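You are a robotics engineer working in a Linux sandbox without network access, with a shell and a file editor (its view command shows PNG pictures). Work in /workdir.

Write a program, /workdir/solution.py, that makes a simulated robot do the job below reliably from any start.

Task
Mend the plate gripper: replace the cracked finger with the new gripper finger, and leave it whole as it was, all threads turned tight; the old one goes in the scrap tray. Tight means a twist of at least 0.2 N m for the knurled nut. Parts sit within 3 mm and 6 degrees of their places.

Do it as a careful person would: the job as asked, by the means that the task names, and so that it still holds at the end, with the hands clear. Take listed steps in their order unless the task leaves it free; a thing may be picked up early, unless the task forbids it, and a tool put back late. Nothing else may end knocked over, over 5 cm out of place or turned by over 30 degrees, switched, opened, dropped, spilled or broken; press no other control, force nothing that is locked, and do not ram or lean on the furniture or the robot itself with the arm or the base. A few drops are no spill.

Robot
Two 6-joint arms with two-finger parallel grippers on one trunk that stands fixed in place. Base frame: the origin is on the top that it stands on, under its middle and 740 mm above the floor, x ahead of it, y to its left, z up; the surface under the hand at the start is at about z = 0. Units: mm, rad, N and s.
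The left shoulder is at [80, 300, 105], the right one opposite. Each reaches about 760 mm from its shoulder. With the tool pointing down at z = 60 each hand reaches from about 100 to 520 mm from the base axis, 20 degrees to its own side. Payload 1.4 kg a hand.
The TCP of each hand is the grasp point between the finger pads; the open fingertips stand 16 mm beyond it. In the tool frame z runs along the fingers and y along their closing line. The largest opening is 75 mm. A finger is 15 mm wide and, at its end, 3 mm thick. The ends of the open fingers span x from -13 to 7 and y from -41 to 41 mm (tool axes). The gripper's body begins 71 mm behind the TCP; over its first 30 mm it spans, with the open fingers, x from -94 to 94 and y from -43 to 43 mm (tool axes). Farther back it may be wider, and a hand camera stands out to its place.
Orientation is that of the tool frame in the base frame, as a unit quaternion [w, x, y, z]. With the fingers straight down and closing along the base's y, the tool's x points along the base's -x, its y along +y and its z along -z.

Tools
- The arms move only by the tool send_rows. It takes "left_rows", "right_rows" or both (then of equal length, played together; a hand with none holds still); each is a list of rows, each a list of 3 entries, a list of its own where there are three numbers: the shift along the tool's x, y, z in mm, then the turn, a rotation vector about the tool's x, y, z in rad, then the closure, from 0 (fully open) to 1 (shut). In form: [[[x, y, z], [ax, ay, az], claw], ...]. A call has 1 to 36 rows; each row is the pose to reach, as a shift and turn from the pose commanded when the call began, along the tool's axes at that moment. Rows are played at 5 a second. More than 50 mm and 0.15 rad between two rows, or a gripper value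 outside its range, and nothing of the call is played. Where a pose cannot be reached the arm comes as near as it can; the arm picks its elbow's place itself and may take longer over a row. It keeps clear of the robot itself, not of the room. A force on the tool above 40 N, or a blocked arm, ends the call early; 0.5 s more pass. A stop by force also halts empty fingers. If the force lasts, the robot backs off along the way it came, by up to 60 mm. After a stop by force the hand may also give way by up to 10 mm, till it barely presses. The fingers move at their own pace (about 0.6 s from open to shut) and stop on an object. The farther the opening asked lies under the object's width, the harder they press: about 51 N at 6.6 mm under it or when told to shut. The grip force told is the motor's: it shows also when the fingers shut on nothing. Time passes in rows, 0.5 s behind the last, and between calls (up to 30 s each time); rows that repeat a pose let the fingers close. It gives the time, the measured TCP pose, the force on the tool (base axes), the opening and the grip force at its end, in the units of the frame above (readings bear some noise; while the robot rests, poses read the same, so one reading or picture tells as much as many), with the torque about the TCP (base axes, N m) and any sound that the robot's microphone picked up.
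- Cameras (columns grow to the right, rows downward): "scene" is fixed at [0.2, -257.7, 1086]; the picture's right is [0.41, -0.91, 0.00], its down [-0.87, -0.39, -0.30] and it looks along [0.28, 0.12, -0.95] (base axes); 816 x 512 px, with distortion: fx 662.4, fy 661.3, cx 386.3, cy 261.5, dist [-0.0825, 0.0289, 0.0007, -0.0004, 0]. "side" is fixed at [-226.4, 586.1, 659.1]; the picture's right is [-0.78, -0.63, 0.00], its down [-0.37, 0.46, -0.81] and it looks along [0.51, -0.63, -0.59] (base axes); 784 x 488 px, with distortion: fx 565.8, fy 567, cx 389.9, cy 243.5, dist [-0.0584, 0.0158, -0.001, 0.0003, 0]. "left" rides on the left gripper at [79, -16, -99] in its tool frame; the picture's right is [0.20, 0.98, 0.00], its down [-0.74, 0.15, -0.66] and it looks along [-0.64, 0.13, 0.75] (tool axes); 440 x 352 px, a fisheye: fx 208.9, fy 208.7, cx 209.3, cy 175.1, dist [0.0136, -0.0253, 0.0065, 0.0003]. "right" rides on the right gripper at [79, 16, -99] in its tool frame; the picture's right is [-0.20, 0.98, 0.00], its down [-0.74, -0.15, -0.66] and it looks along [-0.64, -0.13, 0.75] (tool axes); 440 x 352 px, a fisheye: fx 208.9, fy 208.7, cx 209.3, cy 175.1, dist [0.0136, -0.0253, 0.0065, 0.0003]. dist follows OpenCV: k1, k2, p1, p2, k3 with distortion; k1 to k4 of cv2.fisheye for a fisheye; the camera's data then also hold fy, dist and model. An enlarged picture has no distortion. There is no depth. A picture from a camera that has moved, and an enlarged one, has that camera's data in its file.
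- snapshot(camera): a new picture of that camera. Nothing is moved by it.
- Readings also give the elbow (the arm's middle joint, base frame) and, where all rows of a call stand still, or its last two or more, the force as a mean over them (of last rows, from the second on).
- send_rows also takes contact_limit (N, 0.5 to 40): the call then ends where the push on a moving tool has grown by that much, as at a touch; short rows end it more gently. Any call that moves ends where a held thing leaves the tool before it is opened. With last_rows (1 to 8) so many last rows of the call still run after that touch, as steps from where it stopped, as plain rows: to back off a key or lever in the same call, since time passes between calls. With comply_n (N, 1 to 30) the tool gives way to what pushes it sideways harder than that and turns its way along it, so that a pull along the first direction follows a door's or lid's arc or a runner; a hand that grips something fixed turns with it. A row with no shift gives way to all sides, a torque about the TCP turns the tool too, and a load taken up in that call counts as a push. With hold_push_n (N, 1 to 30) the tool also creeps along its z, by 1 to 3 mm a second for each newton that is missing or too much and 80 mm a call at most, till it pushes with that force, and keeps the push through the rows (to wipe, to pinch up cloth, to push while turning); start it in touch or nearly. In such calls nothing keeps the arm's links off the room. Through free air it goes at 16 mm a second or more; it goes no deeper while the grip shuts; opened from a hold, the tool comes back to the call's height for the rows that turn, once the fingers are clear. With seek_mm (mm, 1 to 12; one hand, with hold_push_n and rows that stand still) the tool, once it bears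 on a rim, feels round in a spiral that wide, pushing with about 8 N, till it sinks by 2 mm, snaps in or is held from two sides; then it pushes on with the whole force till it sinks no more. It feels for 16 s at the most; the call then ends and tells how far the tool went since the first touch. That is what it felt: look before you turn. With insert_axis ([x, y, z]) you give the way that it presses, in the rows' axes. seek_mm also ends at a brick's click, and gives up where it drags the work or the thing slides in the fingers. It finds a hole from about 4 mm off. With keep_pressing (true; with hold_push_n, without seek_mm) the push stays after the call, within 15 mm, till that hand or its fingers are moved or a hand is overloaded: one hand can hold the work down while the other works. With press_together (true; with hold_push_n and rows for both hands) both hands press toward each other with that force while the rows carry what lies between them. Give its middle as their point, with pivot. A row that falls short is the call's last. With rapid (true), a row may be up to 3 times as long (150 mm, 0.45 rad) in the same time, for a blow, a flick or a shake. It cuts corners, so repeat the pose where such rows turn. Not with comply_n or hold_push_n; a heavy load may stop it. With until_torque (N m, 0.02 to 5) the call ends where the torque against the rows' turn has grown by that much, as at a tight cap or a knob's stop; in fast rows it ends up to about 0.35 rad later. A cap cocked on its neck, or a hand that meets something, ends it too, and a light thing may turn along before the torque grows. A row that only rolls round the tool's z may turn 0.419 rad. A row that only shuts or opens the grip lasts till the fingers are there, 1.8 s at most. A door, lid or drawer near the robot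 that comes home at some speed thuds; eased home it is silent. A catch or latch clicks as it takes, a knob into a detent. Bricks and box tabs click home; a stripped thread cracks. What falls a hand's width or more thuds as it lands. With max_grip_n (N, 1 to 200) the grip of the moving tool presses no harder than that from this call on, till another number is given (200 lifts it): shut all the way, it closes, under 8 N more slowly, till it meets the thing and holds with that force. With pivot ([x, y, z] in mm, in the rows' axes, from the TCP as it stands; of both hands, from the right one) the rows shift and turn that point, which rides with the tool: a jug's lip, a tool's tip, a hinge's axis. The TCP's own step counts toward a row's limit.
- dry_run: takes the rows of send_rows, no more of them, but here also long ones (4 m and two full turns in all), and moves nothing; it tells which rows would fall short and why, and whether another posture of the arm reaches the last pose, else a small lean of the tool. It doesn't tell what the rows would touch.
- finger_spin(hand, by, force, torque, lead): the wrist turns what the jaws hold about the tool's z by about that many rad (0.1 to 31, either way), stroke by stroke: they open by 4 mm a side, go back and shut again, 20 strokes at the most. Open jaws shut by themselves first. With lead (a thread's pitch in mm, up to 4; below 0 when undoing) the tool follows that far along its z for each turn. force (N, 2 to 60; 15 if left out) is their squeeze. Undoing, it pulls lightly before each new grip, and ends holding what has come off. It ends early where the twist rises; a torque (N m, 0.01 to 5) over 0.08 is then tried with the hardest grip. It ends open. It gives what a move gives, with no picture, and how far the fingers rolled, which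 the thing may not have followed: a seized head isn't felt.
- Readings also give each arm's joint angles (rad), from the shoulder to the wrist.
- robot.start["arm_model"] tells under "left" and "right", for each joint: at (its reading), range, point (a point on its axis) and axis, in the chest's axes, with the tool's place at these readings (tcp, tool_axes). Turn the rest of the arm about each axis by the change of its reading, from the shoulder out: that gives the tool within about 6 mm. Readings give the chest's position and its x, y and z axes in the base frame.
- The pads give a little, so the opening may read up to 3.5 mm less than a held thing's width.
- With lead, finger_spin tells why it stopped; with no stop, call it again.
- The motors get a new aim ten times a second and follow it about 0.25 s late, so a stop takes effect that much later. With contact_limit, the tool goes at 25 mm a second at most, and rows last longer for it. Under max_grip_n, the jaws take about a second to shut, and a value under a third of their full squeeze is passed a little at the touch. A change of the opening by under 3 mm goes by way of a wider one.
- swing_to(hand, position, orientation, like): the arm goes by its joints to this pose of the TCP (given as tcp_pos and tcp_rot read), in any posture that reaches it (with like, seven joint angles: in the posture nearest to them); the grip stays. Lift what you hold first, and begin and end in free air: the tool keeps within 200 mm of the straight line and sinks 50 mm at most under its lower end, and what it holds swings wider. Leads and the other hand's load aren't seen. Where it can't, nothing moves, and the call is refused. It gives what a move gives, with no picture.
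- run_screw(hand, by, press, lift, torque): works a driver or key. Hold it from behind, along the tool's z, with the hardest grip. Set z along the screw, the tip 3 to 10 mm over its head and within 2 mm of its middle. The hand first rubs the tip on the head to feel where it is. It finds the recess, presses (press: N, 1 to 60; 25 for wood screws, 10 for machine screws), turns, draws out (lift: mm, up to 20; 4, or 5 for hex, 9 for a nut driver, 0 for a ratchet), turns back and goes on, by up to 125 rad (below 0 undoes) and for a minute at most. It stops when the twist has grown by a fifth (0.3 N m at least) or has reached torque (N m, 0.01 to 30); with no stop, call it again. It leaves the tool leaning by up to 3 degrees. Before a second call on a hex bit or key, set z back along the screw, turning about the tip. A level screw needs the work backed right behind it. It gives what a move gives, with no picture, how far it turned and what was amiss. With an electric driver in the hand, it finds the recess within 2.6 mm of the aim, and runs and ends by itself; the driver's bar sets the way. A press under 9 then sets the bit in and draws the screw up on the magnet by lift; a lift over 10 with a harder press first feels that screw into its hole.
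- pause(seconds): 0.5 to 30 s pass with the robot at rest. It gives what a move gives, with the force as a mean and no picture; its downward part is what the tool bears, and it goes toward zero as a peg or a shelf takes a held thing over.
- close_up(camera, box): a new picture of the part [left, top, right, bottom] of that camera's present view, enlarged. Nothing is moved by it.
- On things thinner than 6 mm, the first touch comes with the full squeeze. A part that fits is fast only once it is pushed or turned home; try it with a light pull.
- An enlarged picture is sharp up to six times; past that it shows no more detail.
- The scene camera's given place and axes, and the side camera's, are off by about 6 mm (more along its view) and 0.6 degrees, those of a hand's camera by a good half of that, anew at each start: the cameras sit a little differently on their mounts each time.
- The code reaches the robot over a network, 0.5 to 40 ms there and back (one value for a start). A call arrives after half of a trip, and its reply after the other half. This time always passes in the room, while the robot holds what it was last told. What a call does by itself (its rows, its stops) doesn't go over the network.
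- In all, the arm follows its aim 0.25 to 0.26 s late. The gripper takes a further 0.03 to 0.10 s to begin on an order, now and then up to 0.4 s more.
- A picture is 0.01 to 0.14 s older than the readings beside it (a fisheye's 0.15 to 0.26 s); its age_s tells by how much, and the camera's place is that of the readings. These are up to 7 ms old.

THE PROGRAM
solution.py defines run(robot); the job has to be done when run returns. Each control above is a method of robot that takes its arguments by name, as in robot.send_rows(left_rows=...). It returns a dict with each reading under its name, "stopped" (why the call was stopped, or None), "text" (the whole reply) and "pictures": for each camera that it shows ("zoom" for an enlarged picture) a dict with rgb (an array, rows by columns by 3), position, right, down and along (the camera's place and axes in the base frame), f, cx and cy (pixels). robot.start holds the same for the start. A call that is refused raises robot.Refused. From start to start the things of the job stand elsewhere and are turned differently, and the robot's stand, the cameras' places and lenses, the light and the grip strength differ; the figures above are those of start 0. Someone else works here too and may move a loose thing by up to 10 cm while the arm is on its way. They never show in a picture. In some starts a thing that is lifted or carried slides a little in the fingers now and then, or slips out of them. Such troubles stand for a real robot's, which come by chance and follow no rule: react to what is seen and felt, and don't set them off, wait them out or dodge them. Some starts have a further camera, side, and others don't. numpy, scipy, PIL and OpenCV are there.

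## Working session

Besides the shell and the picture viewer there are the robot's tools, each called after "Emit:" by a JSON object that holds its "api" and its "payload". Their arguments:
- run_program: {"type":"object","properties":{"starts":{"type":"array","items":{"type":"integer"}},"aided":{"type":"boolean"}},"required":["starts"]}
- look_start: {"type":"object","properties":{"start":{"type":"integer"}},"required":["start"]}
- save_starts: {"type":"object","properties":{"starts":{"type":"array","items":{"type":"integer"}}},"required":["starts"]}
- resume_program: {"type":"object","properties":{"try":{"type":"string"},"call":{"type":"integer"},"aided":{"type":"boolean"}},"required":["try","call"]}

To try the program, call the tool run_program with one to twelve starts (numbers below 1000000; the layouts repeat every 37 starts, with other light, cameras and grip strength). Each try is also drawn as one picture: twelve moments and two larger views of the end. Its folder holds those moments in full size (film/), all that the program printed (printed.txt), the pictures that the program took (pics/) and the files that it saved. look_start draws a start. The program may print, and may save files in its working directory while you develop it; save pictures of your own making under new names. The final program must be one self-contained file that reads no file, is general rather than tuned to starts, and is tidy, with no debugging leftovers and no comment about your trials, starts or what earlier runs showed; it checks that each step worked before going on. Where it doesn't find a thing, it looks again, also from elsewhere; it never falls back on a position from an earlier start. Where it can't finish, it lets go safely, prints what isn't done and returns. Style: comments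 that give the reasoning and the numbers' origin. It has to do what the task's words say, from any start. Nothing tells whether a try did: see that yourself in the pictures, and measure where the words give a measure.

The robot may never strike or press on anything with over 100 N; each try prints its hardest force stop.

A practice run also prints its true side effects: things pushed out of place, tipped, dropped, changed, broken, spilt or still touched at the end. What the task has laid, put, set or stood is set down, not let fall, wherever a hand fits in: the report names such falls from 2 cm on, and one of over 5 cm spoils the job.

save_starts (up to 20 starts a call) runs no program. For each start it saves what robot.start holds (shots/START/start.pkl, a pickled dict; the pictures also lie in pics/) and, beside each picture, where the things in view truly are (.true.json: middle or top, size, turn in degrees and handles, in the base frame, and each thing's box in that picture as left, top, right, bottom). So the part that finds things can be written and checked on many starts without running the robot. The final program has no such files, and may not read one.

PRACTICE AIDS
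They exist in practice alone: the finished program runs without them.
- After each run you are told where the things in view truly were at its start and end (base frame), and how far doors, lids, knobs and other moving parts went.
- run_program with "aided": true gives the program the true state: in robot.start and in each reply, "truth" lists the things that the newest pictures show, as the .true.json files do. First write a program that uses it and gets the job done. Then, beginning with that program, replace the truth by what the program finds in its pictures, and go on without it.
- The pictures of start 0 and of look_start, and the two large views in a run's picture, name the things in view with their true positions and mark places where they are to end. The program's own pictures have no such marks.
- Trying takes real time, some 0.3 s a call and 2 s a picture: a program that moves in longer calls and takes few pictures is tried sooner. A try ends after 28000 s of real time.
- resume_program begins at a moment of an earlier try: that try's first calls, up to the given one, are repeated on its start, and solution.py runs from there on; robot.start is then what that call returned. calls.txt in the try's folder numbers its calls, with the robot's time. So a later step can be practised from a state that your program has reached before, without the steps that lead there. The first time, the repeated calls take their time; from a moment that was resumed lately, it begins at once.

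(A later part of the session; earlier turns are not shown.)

```bash
cd /workdir; cat src/b_vision.py
```

```text
# ---------------------------------------------------------------- edge fitting

class View:
    """A picture, scaled down to a focal length of f at most, with its lens and the pose that
    the robot gives for its camera."""

    def __init__(self, picture, f=np.inf):
        self.f = min(f, picture["f"])
        scale = self.f / picture["f"]
        self.rgb = cv2.resize(picture["rgb"], None, fx=scale, fy=scale, interpolation=cv2.INTER_AREA)
        cx, cy = (np.array([picture["cx"], picture["cy"]]) + 0.5) * scale - 0.5
        self.K = np.array([[self.f, 0, cx], [0, picture.get("fy", picture["f"]) * scale, cy], [0, 0, 1]])
        self.model = picture.get("model")
        self.dist = np.array(picture.get("dist", np.zeros(5)), float)
        axes = np.array([picture["right"], picture["down"], picture["along"]]).T
        self.pose = pose(picture["position"], Rotation.from_matrix(axes).as_matrix())
        self.slopes = {}

    def pixels(self, P):
        """Where points given in camera axes appear."""
        if self.model == "fisheye":
            r = np.hypot(P[..., 0], P[..., 1]) + 1e-9
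            angle = np.arctan2(r, P[..., 2])
            bent = angle * np.polyval(np.r_[self.dist[::-1], 1], angle ** 2)
            x, y = P[..., 0] * bent / r, P[..., 1] * bent / r
        else:
            depth = np.maximum(P[..., 2], 1e-3)
            x, y = P[..., 0] / depth, P[..., 1] / depth
            k1, k2, p1, p2, k3 = self.dist
            r2 = x * x + y * y
            gain = np.polyval([k3, k2, k1, 1], r2)
            x, y = (x * gain + 2 * p1 * x * y + p2 * (r2 + 2 * x * x),
                    y * gain + 2 * p2 * x * y + p1 * (r2 + 2 * y * y))
        return np.stack([x, y], -1) * np.diag(self.K)[:2] + self.K[:2, 2]

    def rays(self, uv):
        undo = cv2.fisheye.undistortPoints if self.model == "fisheye" else cv2.undistortPoints
        xy = undo(np.asarray(uv, float).reshape(-1, 1, 2), self.K, self.dist).reshape(-1, 2)
        return unit(np.c_[xy, np.ones(len(xy))])

    def shows(self, uv, margin=3):
        h, w = self.rgb.shape[:2]
        off = np.abs(uv - [(w - 1) / 2, (h - 1) / 2])
        ok = (off < [w / 2 - margin, h / 2 - margin]).all(-1)
        if self.model == "fisheye":  # its picture is a disc as wide as the frame
            ok &= norm(off, axis=-1) < w / 2 - 4 - margin
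        return ok

    def slope(self, blur):
        """Colour gradients relative to the local brightness, so that shade matters little.
        A step of s in log colour gives a peak of about s."""
        if blur not in self.slopes:
            rgb = self.rgb.astype(np.float32)
            level = cv2.GaussianBlur(rgb, (0, 0), 2.5 * blur) + DARK_LEVEL
            soft = cv2.GaussianBlur(rgb, (0, 0), blur)
            self.slopes[blur] = [cv2.Sobel(soft, cv2.CV_32F, *way) * (2.5 * blur / 8) / level
                                 for way in ((1, 0), (0, 1))]
        return self.slopes[blur]


class Shape:
    """A rigid thing made of convex solids (corner points, colours), with points along its edges.
    A glossy one mirrors what is around it, so its edges may show as steps of any colour."""

    def __init__(self, solids, spacing=3.0, glossy=False):
        self.glossy = glossy
        self.planes, self.balls, points, ways = [], [], [], []
        self.colours = np.array([colours for _, colours in solids], float)
        self.corners = np.vstack([corners for corners, _ in solids])
        for corners, _ in solids:
            hull = ConvexHull(corners)
            faces = hull.equations
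            self.planes.append(faces[np.unique(faces.round(4) + 0.0, axis=0, return_index=True)[1]])
            self.balls.append(((corners.max(0) + corners.min(0)) / 2, norm(np.ptp(corners, axis=0)) / 2))
            for face, neighbours in enumerate(hull.neighbors):
                for k, other in enumerate(neighbours):
                    a, b = corners[np.delete(hull.simplices[face], k)]
                    if other > face and faces[face, :3] @ faces[other, :3] < 0.9999 and norm(b - a) > 0.3:
                        n = max(1, round(norm(b - a) / spacing))
                        points += [a + (b - a) * (i + 0.5) / n for i in range(n)]
                        ways += [unit(b - a)] * n
        self.points, self.ways = np.array(points), np.array(ways)
        self.middle = (self.corners.max(0) + self.corners.min(0)) / 2
        # Points well inside each solid that is more than a spot.
        self.cores = [(corners + corners.mean(0)) / 2 for corners, _ in solids if np.ptp(corners, axis=0).min() > 1]

    def room(self, points, far):
        """How near the nearest of some points comes, up to far; a little too near at corners."""
        for planes, (centre, radius) in zip(self.planes, self.balls):
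            near = points[((points - centre) ** 2).sum(1) < max(radius + far, 0) ** 2]
            if len(near):
                far = min(far, (near @ planes[:, :3].T + planes[:, 3]).max(1).min())
        return far


def cast(things, rays, up):
    """Depth and colour that rays from the camera meet among (shape, pose in camera) pairs."""
    depth = np.full(len(rays), np.inf)
    colour = np.tile(np.array(TABLE, float), (len(rays), 1))
    for shape, T in things:
        origin, ways, top = inv(T)[:3, 3], rays @ T[:3, :3], up @ T[:3, :3]
        for planes, (centre, radius), colours in zip(shape.planes, shape.balls, shape.colours):
            along = ways @ (centre - origin)
            near = np.flatnonzero(((centre - origin) @ (centre - origin) - along ** 2 < radius ** 2)
                                  & (along - radius < depth))
            if not len(near):
                continue
            facing = ways[near] @ planes[:, :3].T
            facing[np.abs(facing) < 1e-9] = 1e-9
            reach = -(planes[:, :3] @ origin + planes[:, 3]) / facing
            entries = np.where(facing < 0, reach, -np.inf)
            entry, leave = entries.max(1), np.where(facing > 0, reach, np.inf).min(1)
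            hit = (0 < entry) & (entry < np.minimum(leave, depth[near]))
            depth[near[hit]] = entry[hit]
            sideways = planes[entries[hit].argmax(1), :3] @ top < 0.6
            colour[near[hit]] = colours[sideways.astype(int)]
    return depth, colour


class Outline:
    """The edge points of a shape that a view should show, with the colour step across each."""

    def __init__(self, view, shape, T, others, up):
        self.view, self.glossy = view, shape.glossy
        P = apply(T, shape.points)
        seen = np.flatnonzero(view.shows(view.pixels(P)) & (P[:, 2] > 10))
        P, ways = P[seen], shape.ways[seen] @ T[:3, :3].T
        distance, rays = norm(P, axis=1), unit(P)
        across = np.cross(rays, ways)
        end_on = norm(across, axis=1) < 0.25
        across = unit(across)

        def sides(which, angle):
            offset = angle * across[which]
            depth, colour = cast([(shape, T)] + others,
                                 unit(np.vstack([rays[which] - offset, rays[which] + offset])), up)
            return depth.reshape(2, -1), np.log(colour + DARK_LEVEL).reshape(2, -1, 3)

        depth, colour = sides(slice(None), 0.05 / distance[:, None])
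        step = colour[1] - colour[0]
        keep = np.flatnonzero((np.abs(depth.min(0) - distance) < 1) & (norm(step, axis=1) > 0.25) & ~end_on)
        # A face under 1.5 px wide blurs into the next one and would shift the edge.
        keep = keep[np.abs(sides(keep, 1.5 / view.f)[1] - colour[:, keep]).sum((0, 2)) < 0.4]
        self.points = shape.points[seen[keep]]
        self.step, self.size = unit(step[keep]), norm(step[keep], axis=1)
        uv = view.pixels(P[keep])
        normals = unit(view.pixels(P[keep] + 0.1 * ways[keep]) - uv)[:, ::-1] * [-1, 1]
        side = ((view.pixels(P[keep] + 0.1 * across[keep]) - uv) * normals).sum(1)
        self.normals = normals * np.sign(side)[:, None]

    def strength(self, uv, blur, which=slice(None)):
        """How well the picture shows each point's step at its row of pixels uv."""
        uv, normals = uv.astype(np.float32), self.normals[which]
        gx, gy = [cv2.remap(g, uv[..., 0], uv[..., 1], cv2.INTER_LINEAR) for g in self.view.slope(blur)]
        nx, ny = normals[:, :1, None], normals[:, 1:, None]
        across, along = gx * nx + gy * ny, gy * nx - gx * ny
        if self.glossy:
            return norm(across, axis=-1) - norm(along, axis=-1)
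        step = self.step[which, None]
        return (across * step).sum(-1) - 0.5 * np.abs((along * step).sum(-1))

    def some(self, most):
        return np.linspace(0, len(self.points) - 1, min(len(self.points), most)).astype(int)

    def score(self, uv, blur, which):
        """The mean strength for each column of uv, capped so that no single edge decides."""
        return np.clip(self.strength(uv, blur, which), -0.15, 0.4).mean(0)

    def match(self, T, reach, blur):
        """Looks for each step within reach pixels across its edge; keeps places and weights."""
        uv = self.view.pixels(apply(T, self.points))
        offsets = np.arange(-reach - 1, reach + 1.01, 0.5)
        s = self.strength(uv[:, None] + offsets[None, :, None] * self.normals[:, None], blur)
        mid = s[:, 1:-1]
        peak = (mid >= s[:, :-2]) & (mid > s[:, 2:]) & (mid > 0.06)
        worth = peak * np.minimum(mid / self.size[:, None], 0.6) * np.exp(-0.5 * (offsets[1:-1] / reach) ** 2)
        best, row = worth.argmax(1) + 1, np.arange(len(s))
        a, b, c = s[row, best - 1], s[row, best], s[row, best + 1]
        offset = offsets[best] + 0.5 * np.clip(0.5 * (a - c) / np.minimum(a - 2 * b + c, -1e-6), -1, 1)
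        self.found = uv + offset[:, None] * self.normals
        self.weight = (worth.max(1) > 0) * np.clip(b / 0.25, 0, 1)

    def misfit(self, T):
        return ((self.view.pixels(apply(T, self.points)) - self.found) * self.normals).sum(1)


def tone(rgb, dull=1.0):
    """Log colour, with that share of its brightness taken out."""
    logs = np.log(np.asarray(rgb, np.float32) + DARK_LEVEL)
    return logs - dull * logs.mean(-1, keepdims=True)


def discord(view, shape, T, others, up):
    """How far the picture's hue is from a shape's own, in the worst of its solids. Light and glare make up to 1."""
    worst = 0.0
    for core in shape.cores:
        P = apply(T, core)
        uv, (depth, colour) = view.pixels(P), cast([(shape, T)], unit(P), up)
        seen = view.shows(uv) & (depth < cast(others, unit(P), up)[0])
        if seen.sum() > 3:
            columns, rows = uv[seen].round().astype(int).T
            own = tone(colour[seen])
            off = norm(tone(view.rgb[rows, columns]) - own, axis=1)
            worst = max(worst, np.median(off / (0.3 + 0.2 * norm(own, axis=1))))
    return worst


def lattice(reach, step):
    steps = np.arange(-(reach // step), reach // step + 1) * step
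    return np.stack(np.meshgrid(steps, steps), -1).reshape(-1, 2)


def slide(outline, T, angle, rolls=(0,), scales=(1,)):
    """For a camera that is turned by up to that angle: the pose whose outline fits best."""
    view = outline.view
    blur = 2.0 if angle * view.f < 45 else 3.0
    which, shifts = outline.some(300), lattice(angle * view.f, blur)
    centre = apply(T, outline.points).mean(0)
    best = -np.inf
    for roll in rolls:
        for scale in scales:
            trial = pose(centre * scale, turn(unit(centre) * roll)) @ pose(-centre) @ T
            score = outline.score(view.pixels(apply(trial, outline.points[which]))[:, None] + shifts, blur, which)
            if score.max() > best:
                best, chosen, shift = score.max(), trial, shifts[score.argmax()]
    a, b = view.rays([view.pixels(centre), view.pixels(centre) + shift])
    return pose(rotation=turn(np.cross(a, b))) @ chosen


def sweep(outline, T, level, reach, blur=3.0):
    """For a thing that lies up to reach mm aside on a level (two axes): the best score and pose."""
    which = outline.some(120)
    shifts = lattice(reach, blur * norm(T[:3, 3]) / outline.view.f) @ level
    score = outline.score(outline.view.pixels(apply(T, outline.points[which])[:, None] + shifts), blur, which)
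    return score.max(), pose(shifts[score.argmax()]) @ T


class Fit:
    """The pose of a shape in a camera, fitted to the edges in one or more of its views.

    T is the first guess and prior the pose that is expected, within spread (three shifts and
    three turns, in the axes of frame). others are the things around it and up is the vertical.
    All are in camera axes. share tells how much of the outline was found, info how firmly the
    edges fix the pose, and worth ranks fits: a wrong pose may show more edges, but it misses more of them.
    A glossy shape's edges say nothing of its colours; hued tells whether they are right.
    """

    def __init__(self, views, shape, T, prior, spread, frame, others, up):
        self.share, self.count, self.info = 0.0, 0, np.zeros((6, 6))
        scaled = adjoint(inv(frame) @ prior) / np.array(spread)[:, None]
        firmness = scaled.T @ scaled
        for reach in (8, 8, 5, 3, 2):
            self.outlines = [o for o in (Outline(v, shape, T, others, up) for v in views) if len(o.points) > 5]
            if not self.outlines:
                break
            for outline in self.outlines:
                outline.match(T, reach, max(0.8, reach / 4))
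            scale = max(0.35, reach / 4)
            found = np.concatenate([o.weight for o in self.outlines])
            for _ in range(4):
                r = self.misfit(T)
                J = np.stack([(self.misfit(T @ nudge(1e-4 * e)) - r) / 1e-4 for e in np.eye(6)], 1)
                # Far matches count little, and neighbours on one edge share about two thirds of their error.
                weight = 0.3 * found / (1 + (r / scale) ** 2) ** 2 / scale ** 2
                self.info = J.T @ (J * weight[:, None])
                pull = J.T @ (weight * r) + firmness @ twist(inv(prior) @ T)
                T = T @ nudge(-np.linalg.solve(self.info + firmness, pull))
            self.good = (found > 0) & (np.abs(self.misfit(T)) < 1)
            self.share, self.count = self.good.mean(), self.good.sum()
        self.T, self.worth = T, self.count * self.share ** 3
        self.hued = not shape.glossy or discord(views[0], shape, T, others, up) < 1

    def misfit(self, T):
        return np.concatenate([o.misfit(T) for o in self.outlines])


def best_fit(view, shape, guesses, frame, reach, spread, others, up, prior=None, most=4):
    """Tries each guess up to reach mm aside along the x and y of frame, and fits the best few."""
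    outlines = [(Outline(view, shape, T, others, up), T) for T in guesses]
    trials = [sweep(outline, T, frame[:3, :2].T, reach) for outline, T in outlines if len(outline.points) > 15]
    starts = [T for _, T in sorted(trials, key=lambda trial: -trial[0])[:most]] + [prior] * (prior is not None)
    fits = [Fit([view], shape, T, T if prior is None else prior, spread, frame, others, up) for T in starts]
    return max(fits, key=lambda fit: (fit.hued, fit.worth), default=None)
```

```bash
cd /workdir; ls runs | tail -15; python3 w/sm.py 044 | cut -c1-1500
```

```text
043_start132
043_start151
043_start188
044_start133
044_start134
044_start136
044_start137
044_start138
044_start139
044_start140
044_start141
044_start142
044_start143
044_start144
044_start151
===== 044_start133
survey  t=0
undo_nut  t=37.4
set_aside nut t=213.9 r {017 meanut 0.49}
set_aside clamp t=227.8 r
scrap  t=261.2 r
put_on new finger t=299.4 r lo[0.0 -0.3 25.6] lo[-0.1 -0.2 0.1] se[-0.1 0.1 0.0]
put_on clamp t=339.8 r lo[-0.8 -0.3 15.3] lo[0.1 0.4 0.7] se[0.1 0.1 0.8]
put_on nut t=389.9 r lo[-0.1 0.5 5.9] se[-0.1 -0.0 6.8]
do_up_nut  t=442.2 T0.02 h5.6 T0.01 h5.0 T0.01 h4.4 T0.01 h3.8 T-0.01 h3.2 T0.03 h2.6 T0.05 h2.0 T0.01 h1.4 T0.03 h0.8 T0.06 h0.2 T0.39 h0.1 T0.73 h0.0 se[-0.2 0.1 0.1]
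check_other_nut  t=677.0 T0.25 h0.0
review  t=700.5
stand_down  t=714.6 | The plate gripper is mended. | t 714.6 | calls 423 cpu 84
===== 044_start134
survey  t=0
undo_nut  t=32.9
set_aside nut t=207.5 r {017 loc 0.44} {018 loc 0.44} {020 loc 0.48} {021 loc 0.48}
set_aside clamp t=221.7 r
scrap  t=253.0 l
put_on new finger t=308.1 r lo[0.2 -0.5 24.5] lo[0.2 0.3 -0.1] se[0.2 0.2 -0.1]
put_on clamp t=357.4 r {061 meaclamp 0.04} {062 meaclamp 0.05} | !! Lost ['clamp'] in pick expect t 365.5
review  t=365.5 |  find_part clamp : (True, (([ 343., -247., 6.]), ([ 1., 0., 52.])), ([340.0, -248.0, 5.0], -38.0, 0))
put_on clamp t=378.1 r lo[-0.6 -0.6 12.1] lo[-0.5 0.2 1.2] se[-0.2 0.1 0.9]
put_on nut t=433.5 r lo[-0.2 0.8 5.9] se[-0.1 -0.0 7.2]
do_up_nut  t=483.2 T0.02 h5.6 T0.07 h5.0 T0.02 h4.4 T0.06 h3.8 T-0.00 h3.2 T0.02 h2.6 T0.00 h2.0 T0.02 h1.4 T0.08 h0.8 T0.09 h0.2 T0.39 h0.1 T0.46 h0.1 se[0.1 0.2 0.1]
check_other_nut  t=711.2 T0.29 h0.0
review  t=731.8
stand_down  t=747.4 | The plate gripper is mended. | t 747.4 | calls 457 cpu 88
===== 044_start136
survey  t=0
undo_nut  t=35.0 {011 meanut 0.49}
set_aside nut t=209.0 r {017 loc 0.52} {018 loc 0.52} {020 loc 0.53} {021 loc 0.53} {022 meanut 0.55}
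set_aside clamp t=222.6 r
scrap  t=257.3 r
put_on new finger t=291.3 r lo[0.1 -0.4 24.2] lo[0.4 0.3 0.2] se[0.3 0.5 0.1]
put_on clamp t=330.8 r lo[0.2 0.1 16.2] lo[0.1 0.2 0.9] se[0.1 -0.1 1.0]
put_on nut t=376.3 r {078 meanut 0.48} {080 meanut 0.56} lo[0.3 0.3 6.5] se[0.3 -0.0 6.7]
do_up_nut  t=415.9 {086 meanut 0.56} T0.08 h5.6 T0.04 h5.0 T0.08 h4.4 T0.03 h3.8 T0.06 h3.2 T0.05 h2.6 T0.01 h2.0 T0.05 h1.4 T0.01 h0.8 T0.02 h0.2 T0.40 h0.1 T0.44 h0.1 {091 meanut 0.48} se[0.1 -0.0 0.5]
check_other_nut  t=646.6 T0.32 h0.0
review  t=667.3
stand_down  t=682.2 | The plate gripper is mended. | t 682.2 | calls 410 cpu 80
===== 044_start137
survey  t=0
undo_nut  t=84.6
set_aside nut t=257.3 r {019 meanut 0.56}
set_aside clamp t=271.6 r
scrap  t=303.3 l {036 meascrap 0.53}
put_on new finger t=355.3 r lo[0.8 0.7 27.5] lo[0.2 0.1 0.2] se[0.1 0.3 -0.3]
put_on clamp t=405.4 r lo[1.1 -0.4 16.5] lo[-0.3 0.2 0.9] se[-0.1 0.0 0.8]
put_on nut t=454.4 r lo[-0.4 0.3 6.3] se[-0.4 0.2 6.8]
do_up_nut  t=500.7 T0.02 h5.6 T0.09 h5.0 T0.02 h4.4 T0.02 h3.9 T0.08 h3.3 T0.03 h2.7 T0.02 h2.1 T-0.02 h1.5 T0.07 h1.0 T0.04 h0.4 T0.45 h0.1 T0.44 h0.1 se[0.1 -0.0 0.8]
check_other_nut  t=725.5 T0.29 h0.0
review  t=746.8
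stand_down  t=762.1 | The plate gripper is mended. | t 762.1 | calls 434 cpu 123
===== 044_start138
survey  t=0
undo_nut  t=37.3 |  [104] 227.6, ['row 21 (right hand): left the tool | !! Lost [] in undo_nut check_grip t 232.1
review  t=232.1
undo_nut  t=247.9
set_aside nut t=286.2 r
set_aside clamp t=299.4 r
scrap  t=329.0 l
put_on new finger t=380.1 r |  [220] 409.1, ['heard: thud', 'row 12 (right hand): left the tool | !! Lost ['new finger'] in insert send t 409.8
review  t=409.8 |  find_part nut : (True, (([ 273., -190., 9.]), ([ 1., 0., 52.])), ([278.0, -187.0, 9.0], -73.0, 0)) |  find_part new finger : (True, (([ 342., -117., 15.]), ([83., 44., 47.])), ([349.0, -114.0, 16.0], 58.0, 90))
put_on new finger t=417.8
tip_over new finger t=417.8 r
put_on new finger t=474.6 r lo[0.6 0.2 22.9] lo[-0.3 1.0 0.9] se[-0.1 0.4 0.1]
put_on clamp t=553.6 r lo[-0.8 -0.7 12.1] lo[-0.5 -0.2 2.4] se!FALSE[-0.3 -0.4 2.2]
put_on clamp t=614.6 r lo[-0.0 0.1 14.0] lo[-0.4 -0.0 1.4] se[-0.1 -0.2 1.2]
put_on nut t=683.2 r lo[0.1 0.1 6.7] se[0.2 0.2 5.7]
do_up_nut  t=715.8 T0.06 h5.6 T0.01 h5.0 T0.02 h4.5 T0.06 h3.9 T0.03 h3.3 T0.03 h2.7 T0.03 h2.1 T-0.01 h1.5 T0.03 h1.0 T0.02 h0.4 T0.41 h0.1 T0.44 h0.0 se[-0.2 -0.2 -0.4]
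check_other_nut  t=940.2 T0.30 h0.0
review  t=974.6
stand_down  t=981.5 | The plate gripper is mended. | t 981.5 | calls 623 cpu 129
===== 044_start139
survey  t=0
undo_nut  t=49.3
set_aside nut t=241.5 r {017 loc 0.50} {018 loc 0.50} {020 loc 0.54} {021 loc 0.54}
set_aside clamp t=255.6 l
scrap  t=312.4 l
put_on new finger t=348.7 l lo[0.4 0.3 23.8] lo[0.2 0.3 0.4] se[0.3 0.1 0.6]
put_on clamp t=402.6 l lo[-0.2 0.3 14.0] lo[-1.5 0.9 2.0] se[-0.6 0.6 0.8]
put_on nut t=447.6 l {076 meanut 0.02} {077 meanut 0.01} | !! Lost ['nut'] in pick expect t 456.3
review  t=456.3 |  find_part nut : (True, (([328., -74., 9.]), ([ -0., -0., -153.])), ([338.0, -85.0, 9.0], 85.0, 0))
put_on nut t=466.1 l lo[2.2 -1.4 8.6] se[0.3 -0.0 6.7]
do_up_nut  t=531.6 T0.04 h5.6 T0.07 h5.0 T0.04 h4.4 T0.01 h3.8 T0.03 h3.2 T0.04 h2.6 T0.03 h2.0 T0.09 h1.4 T0.03 h0.8 T0.11 h0.2 T0.42 h0.1 T0.48 h0.1 se[0.1 0.0 -0.1]
check_other_nut  t=771.4 T0.16 h0.0
review  t=809.3
stand_down  t=815.7 | The plate gripper is mended. | t 815.7 | calls 480 cpu 116
===== 044_start140
survey  t=0
undo_nut  t=32.3
set_aside nut t=206.9 r {017 loc 0.41} {018 loc 0.41} {020 loc 0.54} {021 loc 0.54}
set_aside clamp t=220.4 r
scrap  t=256.1 l
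put_on new finger t=303.0 r lo[-0.1 0.3 25.7] lo[0.2 0.1 1.2] se[0.2 0.3 -0.0]
put_on clamp t=366.5 r lo[0.2 -0.4 13.4] lo[-0.2 -0.3 0.9] se[-0.2 -0.1 1.2]
put_on nut t=422.1 r {089 meanut 0.57} lo[-0.2 1.3 6.6] {093 meanut 0.57} se[0.1 0.1 7.2]
do_up_nut  t=466.7 T-0.00 h5.6 T0.01 h5.0 T0.06 h4.4 T0.02 h3.8 T0.03 h3.2 T0.04 h2.6 T0.03 h2.0 T0.03 h1.4 T0.05 h0.8 T0.06 h0.2 T0.43 h0.1 T0.44 h0.1 {102 meanut 0.53} se[-0.1 -0.1 0.6]
check_other_nut  t=696.3 T0.30 h0.0
review  t=718.3
stand_down  t=733.4 | The plate gripper is mended. | t 733.4 | calls 448 cpu 81
===== 044_start141
survey  t=0
undo_nut  t=38.1
set_aside nut t=225.0 r {017 loc 0.45} {018 loc 0.45} {020 loc 0.47} {021 loc 0.47}
set_aside clamp t=239.1 r
scrap  t=271.0 l
put_on new finger t=323.3 r lo[-0.3 0.4 24.4] lo[-0.2 -0.1 0.4] se[-0.2 -0.0 0.1]
put_on clamp t=378.9 r lo[0.1 1.0 16.8] lo[-0.6 0.7 1.3] se[-0.0 0.4 0.7]
put_on nut t=419.2 r lo[-0.6 -0.2 7.2] se[-0.2 0.0 6.8]
do_up_nut  t=472.8 T0.05 h5.6 T0.03 h5.0 T0.08 h4.4 T0.06 h3.8 T0.01 h3.2 T0.03 h2.6 T0.00 h2.0 T0.01 h1.4 T0.02 h0.8 T0.09 h0.2 T0.46 h0.1 T0.50 h0.1 se[0.1 0.2 0.0]
check_other_nut  t=697.5 T0.31 h0.0
review  t=733.3
stand_down  t=741.0 | The plate gripper is mended. | t 741.0 | calls 441 cpu 90
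===== 044_start142
survey  t=0
undo_nut  t=36.1
set_aside nut t=248.9 r
set_aside clamp t=261.5 r
scrap  t=296.9 l
put_on new finger t=348.6 r lo[0.6 0.1 27.6] lo[0.3 -0.5 0.1] se[0.2 -0.2 0.2]
put_on clamp t=396.4 r lo[0.9 -0.2 18.2] lo[-0.5 -0.3 1.1] se[-0.3 -0.3 1.2]
put_on nut t=451.3 r lo[0.2 0.0 5.7] se[0.1 0.1 5.3]
do_up_nut  t=504.4 T0.04 h5.6 T0.07 h5.0 T0.04 h4.4 T0.07 h3.9 T0.04 h3.3 T0.05 h2.7 T0.02 h2.1 T0.07 h1.5 T0.04 h0.9 T0.07 h0.4 T0.41 h0.1 T0.44 h0.0 se[0.1 0.1 -0.2]
check_other_nut  t=730.0 T0.27 h0.0
review  t=766.7
stand_down  t=774.2 | The plate gripper is mended. | t 774.2 | calls 479 cpu 87
===== 044_start143
survey  t=0
undo_nut  t=50.0 {011 meanut 0.57}
set_aside nut t=238.9 r {017 loc 0.51} {018 loc 0.51}
set_aside clamp t=253.2 r
scrap  t=291.4 l
put_on new finger t=341.3 r lo[0.6 0.1 24.4] lo[0.1 0.3 1.4] se[0.1 0.2 0.2]
put_on clamp t=395.6 r lo[0.5 0.5 14.3] lo[-1.1 0.5 1.8] se[-0.2 0.3 1.1]
put_on nut t=440.2 r {096 meanut 0.57} lo[0.1 -0.1 7.4] se[0.0 0.1 7.0]
do_up_nut  t=484.5 T-0.03 h5.6 T-0.03 h5.0 T-0.00 h4.4 T0.01 h3.9 T0.02 h3.3 T0.02 h2.7 T0.03 h2.1 T0.05 h1.5 T0.04 h1.0 T0.05 h0.4 T0.44 h0.2 T0.47 h0.2 se[0.1 0.1 0.7]
check_other_nut  t=709.2 T0.34 h0.0
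review  t=745.0
stand_down  t=752.4 | The plate gripper is mended. | t 752.4 | calls 448 cpu 110
===== 044_start144
survey  t=0
undo_nut  t=44.4
set_aside nut t=240.8 r
set_aside clamp t=255.1 r
scrap  t=288.9 l
put_on new finger t=337.6 r lo[0.1 0.3 25.4] lo[0.1 -0.2 0.4] se[0.3 0.1 0.1]
put_on clamp t=388.7 r {057 meaclamp 0.04} {058 meaclamp 0.06} | !! Lost ['clamp'] in pick expect t 396.2
review  t=396.2 |  find_part clamp : (True, (([ 282., -358., 5.]), ([-2., 0., 30.])), ([287.0, -349.0, 5.0], -60.0, 0))
put_on clamp t=405.6 r {070 loc 0.54} {071 loc 0.54} lo[0.8 0.7 12.4] lo[-0.5 -0.2 1.4] se[-0.1 -0.3 1.0]
put_on nut t=457.9 r lo[0.1 0.0 6.2] se[0.1 0.1 5.9]
do_up_nut  t=493.9 T0.13 h5.6 T0.06 h5.0 T0.04 h4.4 T0.05 h3.9 T0.05 h3.3 T0.06 h2.7 T0.04 h2.1 T0.06 h1.5 T0.00 h0.9 T-0.02 h0.4 T0.43 h0.1 T0.47 h0.1 se[0.1 0.2 0.1]
check_other_nut  t=714.9 T0.29 h0.0
review  t=751.3
stand_down  t=759.1 | The plate gripper is mended. | t 759.1 | calls 455 cpu 97
===== 044_start151
survey  t=0
undo_nut  t=44.3
set_aside nut t=240.3 l
set_aside clamp t=253.9 l
scrap  t=285.1 l {034 meascrap 0.57} {037 loc 0.50} {038 loc 0.50}
put_on new finger t=323.7 l {058 meanew f 0.53} lo[-0.2 -0.5 20.0] {059 loc 0.53} {060 loc 0.53} lo[-0.4 0.2 -0.7] se[-0.3 -0.3 -0.1]
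put_on clamp t=384.5 l {067 meaclamp 0.06} {068 meaclamp 0.06} | !! Lost ['clamp'] in pick expect t 391.8
review  t=391.8 |  find_part clamp : (True, (([ 348., -165., 5.]), ([ 0., 1., 103.])), ([335.0, -146.0, 5.0], 13.0, 0))
put_on clamp t=412.6 l
set_aside clamp t=456.3 l
put_on clamp t=470.2 l lo[0.4 -0.1 11.9] {127 meaclamp 0.56} lo!FALSE[-0.9 -0.4 10.7]
set_aside clamp t=544.7 l
put_on clamp t=558.0 l lo[0.5 0.3 11.8] lo!FALSE[-0.8 -0.4 10.7]
set_aside clamp t=636.8 l
put_on clamp t=650.8 l lo[0.6 0.4 11.9] lo[1.2 -0.1 2.0] se[0.2 -0.5 0.4]
put_on nut t=702.5 l {195 meanut 0.40} lo[-1.2 0.1 6.8] se[-0.1 -0.0 4.8]
do_up_nut  t=756.4 T0.04 h5.7 T0.01 h5.3 T0.00 h4.8 T0.00 h4.4 T0.02 h3.9 T0.03 h3.5 T0.03 h3.0 T-0.01 h2.6 T0.04 h2.1 T0.02 h1.6 T-0.00 h1.2 T-0.01 h0.7 T0.14 h0.3 T0.85 h0.0 T0.56 h0.0 se[0.1 -0.0 0.8]
check_other_nut  t=1009.4 T0.30 h0.0
review  t=1029.1
stand_down  t=1038.5 | The plate gripper is mended. | t 1038.5 | calls 707 cpu 157
```

```bash
cd /workdir; cat w/trace.py; cat w/devhook.py; wc -l runs/044_start151/trace.txt; ls runs/044_start151
```

```text
# ======== dev trace
def _truth_pose(part):
    nm={'knurled nut':'knurled nut','other knurled nut':'knurled nut','clamp':'finger clamp','cracked finger':'cracked finger','new finger':'gripper finger'}.get(part.name,part.name)
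    c=part.centre() if part.T is not None else np.array([250,0,0]); L=[t for t in _TRUE.get('all',[]) if t['name']==nm and 'centre' in t]
    if not L: return None
    t=min(L,key=lambda t:norm(np.array(t['centre'])-c)); return t['centre'],t['yaw'],t.get('tilt')
def _wrap(cls,name,after=None):
    f=getattr(cls,name)
    def g(self,*a,**k):
        d=' '.join(x.name if isinstance(x,Thing) else x.side if isinstance(x,Arm) else '%.2f'%x if isinstance(x,(int,float)) else '' for x in a)
        if not after: print(f'> {name} {d} t={_B[0].robot.clock}')
        try: r=f(self,*a,**k)
        except (Lost,Trouble) as e:
            if not hasattr(e,'shown'): e.shown=1; print('!!',type(e).__name__,[getattr(x,'name',x) for x in e.args],'in',name,_tb.extract_tb(e.__traceback__)[-1].name,'t',_B[0].robot.clock)
            raise
        if after: print(f'  {name} {d}:',after(self,r,*a))
        return r
    setattr(cls,name,g)
for _n in 'survey undo_nut set_aside scrap put_on do_up_nut check_other_nut review pick lay insert tip_over turn_over shift stand_down'.split(): _wrap(Job,_n)
_wrap(Job,'plan',lambda s,r,*a:(r[0].side,'final' if r[3] else 'relay',r[2][:3,3].round(),round(np.degrees(heading(r[2]))),'grip',twist(r[1]).round(1)))
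_wrap(Job,'lower',lambda s,r,arm,part,seat,*a:(r,'t',s.robot.clock,twist(inv(seat)@part.where()).round(2),_truth_pose(part)))
_wrap(Job,'seated',lambda s,r,part,*a:(r,twist(inv(s.seat(part))@part.where()).round(2),_truth_pose(part)))
_wrap(Job,'find_part',lambda s,r,part,*a:(r,r and (part.centre().round(),np.degrees(twist(part.T)[3:]).round()),_truth_pose(part)))
_wrap(Spanner,'widest_stroke',lambda s,r,*a:np.round(r,1))
_sw0=Spanner.swing
def _sw(s,end,*a,**k):
    z=s.arm.height(); r=_sw0(s,end,*a,**k)
    if s.arm.claw>0.9: print('    swing to %.2f: yaw %.2f h %.1f dz %.1f M %.2f w %.1f'%(end,s.yaw(),s.nut.unscrewed,s.arm.height()-z,s.arm.torque,s.arm.opening))
    return r
Spanner.swing=_sw
_wrap(Spanner,'tighten',lambda s,r,*a:'%.2f h%.1f'%(r,s.nut.unscrewed))
_wrap(Job,'undone',lambda s,r:([a.error[6:].round(3) for a in s.arms],s.unit.T[:3,3].round(1),round(np.degrees(heading(s.unit.T)),1)))

# ======== dev hooks (not part of the final program)
import pickle as _pk, time as _time, traceback as _tb, sys as _sys
np.set_printoptions(linewidth=200,suppress=True,precision=2)
_N=[0]; _LOG=[]; _QUIET=[False]; _TRUE={}; _B=[None]
def _overlay(fit,scale=1.5):
    ims=[];k=0
    for o in fit.outlines:
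        im=cv2.resize(o.view.rgb[...,::-1],None,fx=scale,fy=scale,interpolation=cv2.INTER_CUBIC)
        for p,g in zip(o.view.pixels(apply(fit.T,o.points)),fit.good[k:k+len(o.points)]):
            cv2.circle(im,tuple(np.round(((p+.5)*scale-.5)*16).astype(int)),14,(0,255,0) if g else (255,0,255),-1,cv2.LINE_AA,4)
        k+=len(o.points); ims.append(im)
    return ims[0]
def _show(fit,prior):
    _N[0]+=1
    if fit is None: print('   fit none'); return
    f=_sys._getframe(2); th=f.f_locals.get('thing'); d=twist(inv(prior)@fit.T) if prior is not None else np.zeros(6)
    print(f'   fit{_N[0]:03d} [{len(_LOG)-1}] {f.f_code.co_name} {th.name if th else ""} {fit.share:.2f}/{fit.count} d',d[:3].round(1),np.degrees(d[3:]).round(1))
    if fit.outlines and fit.count: cv2.imwrite(f'fit{_N[0]:03d}.jpg',_overlay(fit))
_fit0=Fit.__init__
def _fit(self,views,shape,T,prior,*a,**k):
    _fit0(self,views,shape,T,prior,*a,**k)
    if not _QUIET[0]: _show(self,prior)
Fit.__init__=_fit
_best0=best_fit
def best_fit(view,shape,guesses,*a,**k):
    _QUIET[0]=True
    try: fit=_best0(view,shape,guesses,*a,**k)
    finally: _QUIET[0]=False
    _show(fit,guesses[len(guesses)//2] if len(guesses)<16 else None); return fit
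def last(): return _LOG[-1][2]
def tr(name):
    b=_B[0]; out=[]
    for t in _TRUE.get('all',[]):
        if name in t['name'] and 'centre' in t: out.append((t['centre'],t['yaw'],t.get('tilt')))
    return out
def dump(b,name):
    rb=b.robot; b.robot=None
    for a in b.arms: a.robot=None
    st=dict(arms=[{k:v for k,v in a.__dict__.items() if k not in('lens','load')} for a in b.arms],things=[(t.T,None if t.holder is None else t.holder.side) for t in b.things],start=rb.start,overhead=b.overhead,
            extra={k:v for k,v in b.__dict__.items() if isinstance(v,(np.ndarray,float,int,tuple))})
    _pk.dump(st,open(name,'wb'))
    b.robot=rb
    for a in b.arms: a.robot=rb
    print('dumped',name,'at call',len(_LOG)-1+_B[1] if len(_B)>1 else len(_LOG)-1,'t',rb.clock)
def restore(robot,name,cls):
    d=_pk.load(open(name,'rb')); robot.start=d['start']; b=cls(robot); b.__dict__.update(d['extra'])
    for a,s in zip(b.arms,d['arms']): a.__dict__.update(s); a.robot=robot
    for t,(T,h) in zip(b.things,d['things']):
        t.T=T; t.holder=None if h is None else [a for a in b.arms if a.side==h][0]
        if h: t.holder.load=t
    return b
_init0=Bench.__init__
def _init(self,robot): _init0(self,robot); _B[0]=self
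Bench.__init__=_init
_CAL=[]; _learn0=Arm.learn; _follow0=Arm.follow
def _learn(self,tool,noise):
    _CAL.append(('see',self.side,self.q.copy(),tool,noise,self.opening,None if self.load is None else self.load.name)); _learn0(self,tool,noise)
def _follow(self,path,*a,**k):
    try: return _follow0(self,path,*a,**k)
    finally: _CAL.append(('go',self.side,np.array(path),self.q.copy(),self.aim.copy()))
Arm.learn=_learn; Arm.follow=_follow
class _Rec:
    def __init__(s,robot): s._r=robot; s.start=robot.start; s.Refused=robot.Refused; _LOG.append(('start',{},robot.start)); s.clock=0; _TRUE['all']=robot.start.get('truth',[])
    def __getattr__(s,n):
        def call(**k):
            try: r=getattr(s._r,n)(**k)
            except s.Refused as e:
                print('   REFUSED',n,e); _LOG.append((n,k,('refused',str(e)))); raise
            _LOG.append((n,k,r)); s.clock=r.get('clock',s.clock)
            if s.clock>globals().get('CAP',1500): print('DEV TIME CAP'); raise SystemExit
            if r.get('truth'): _TRUE['all']=r['truth']
            if n=='close_up' or n=='snapshot': r['_arms']=[(a.tool(),a.eye,a.opening) for a in _B[0].arms]; r['_things']=[(t.name,None if t.T is None else t.where()) for t in _B[0].things]
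            if n not in('snapshot','close_up','dry_run'):
                extra=[l[:200] for l in r['text'].split('\n') if not l.startswith(('clock','left_','right_','chest','left joints','right joints','stops so far'))]
                if extra or r['stopped']: print(f'   [{len(_LOG)-1}]','tq' if 'torque grew' in (r['stopped'] or '') else (n,s.clock,extra))
            return r
        return call
_run0=run
def run(robot):
    t=_time.process_time(); so=_sys.stdout; _sys.stdout=open('trace.txt','w')
    try: _run0(_Rec(robot))
    except SystemExit: pass
    except BaseException: print(_tb.format_exc()[-900:])
    finally:
        _sys.stdout.close(); _sys.stdout=so; print(open('trace.txt').read().strip().split('\n')[-1][:90]); _sys.stdout=open('trace.txt','a')
        print('t',_B[0].robot.clock)
        _pk.dump(_CAL,open('cal.pkl','wb'))
        print('calls',len(_LOG)-1,'cpu %.0f'%(_time.process_time()-t))
        _pk.dump([(n,k,({a:b for a,b in r.items() if a!='pictures' or n!='send_rows'} if isinstance(r,dict) else r)) for n,k,r in _LOG],open('log.pkl','wb'))
        _sys.stdout.close(); _sys.stdout=so
370 runs/044_start151/trace.txt
cal.pkl
calls.txt
film
film.png
fit001.jpg
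fit002.jpg
fit003.jpg
fit004.jpg
fit005.jpg
fit006.jpg
fit007.jpg
fit008.jpg
fit009.jpg
fit010.jpg
fit011.jpg
fit012.jpg
fit013.jpg
fit014.jpg
fit015.jpg
fit016.jpg
fit017.jpg
fit018.jpg
fit019.jpg
fit020.jpg
fit021.jpg
fit022.jpg
fit023.jpg
fit024.jpg
fit025.jpg
fit026.jpg
fit027.jpg
fit028.jpg
fit029.jpg
fit030.jpg
fit031.jpg
fit032.jpg
fit033.jpg
fit034.jpg
fit035.jpg
fit036.jpg
fit037.jpg
fit038.jpg
fit039.jpg
fit040.jpg
fit041.jpg
fit042.jpg
fit043.jpg
fit044.jpg
fit045.jpg
fit046.jpg
fit047.jpg
fit048.jpg
fit049.jpg
fit050.jpg
fit051.jpg
fit052.jpg
fit053.jpg
fit054.jpg
fit055.jpg
fit056.jpg
fit057.jpg
fit058.jpg
fit059.jpg
fit060.jpg
fit061.jpg
fit062.jpg
fit063.jpg
fit064.jpg
fit065.jpg
fit066.jpg
fit067.jpg
fit068.jpg
fit069.jpg
fit070.jpg
fit071.jpg
fit072.jpg
fit074.jpg
fit075.jpg
fit076.jpg
fit077.jpg
fit078.jpg
fit079.jpg
fit080.jpg
fit081.jpg
fit082.jpg
fit083.jpg
fit084.jpg
fit085.jpg
fit086.jpg
fit087.jpg
fit088.jpg
fit089.jpg
fit090.jpg
fit091.jpg
fit092.jpg
fit093.jpg
fit094.jpg
fit095.jpg
fit096.jpg
fit097.jpg
fit098.jpg
fit099.jpg
fit100.jpg
fit101.jpg
fit102.jpg
fit103.jpg
fit104.jpg
fit105.jpg
fit106.jpg
fit107.jpg
fit108.jpg
fit109.jpg
fit110.jpg
fit111.jpg
fit112.jpg
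fit113.jpg
fit114.jpg
fit115.jpg
fit116.jpg
fit117.jpg
fit118.jpg
fit119.jpg
fit120.jpg
fit121.jpg
fit122.jpg
fit123.jpg
fit124.jpg
fit125.jpg
fit126.jpg
fit127.jpg
fit128.jpg
fit129.jpg
fit130.jpg
fit131.jpg
fit132.jpg
fit133.jpg
fit134.jpg
fit135.jpg
fit136.jpg
fit137.jpg
fit138.jpg
fit139.jpg
fit140.jpg
fit141.jpg
fit142.jpg
fit143.jpg
fit144.jpg
fit145.jpg
fit146.jpg
fit147.jpg
fit148.jpg
fit149.jpg
fit150.jpg
fit151.jpg
fit152.jpg
fit153.jpg
fit154.jpg
fit155.jpg
fit156.jpg
fit157.jpg
fit158.jpg
fit159.jpg
fit160.jpg
fit161.jpg
fit162.jpg
fit163.jpg
fit164.jpg
fit165.jpg
fit166.jpg
fit167.jpg
fit168.jpg
fit169.jpg
fit170.jpg
fit171.jpg
fit172.jpg
fit173.jpg
fit174.jpg
fit175.jpg
fit176.jpg
fit177.jpg
fit178.jpg
fit179.jpg
fit180.jpg
fit181.jpg
fit182.jpg
fit183.jpg
fit184.jpg
fit185.jpg
fit186.jpg
fit187.jpg
fit188.jpg
fit189.jpg
fit190.jpg
fit191.jpg
fit192.jpg
fit193.jpg
fit194.jpg
fit195.jpg
fit196.jpg
fit197.jpg
fit198.jpg
fit199.jpg
fit200.jpg
fit201.jpg
fit202.jpg
fit203.jpg
fit204.jpg
fit205.jpg
fit206.jpg
fit207.jpg
fit208.jpg
fit209.jpg
fit210.jpg
fit211.jpg
fit212.jpg
fit213.jpg
fit214.jpg
fit215.jpg
fit216.jpg
fit217.jpg
fit218.jpg
fit219.jpg
fit220.jpg
fit221.jpg
fit222.jpg
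fit223.jpg
fit224.jpg
fit225.jpg
fit226.jpg
fit227.jpg
fit228.jpg
fit229.jpg
fit230.jpg
log.pkl
pics
printed.txt
solution.py
trace.txt
```

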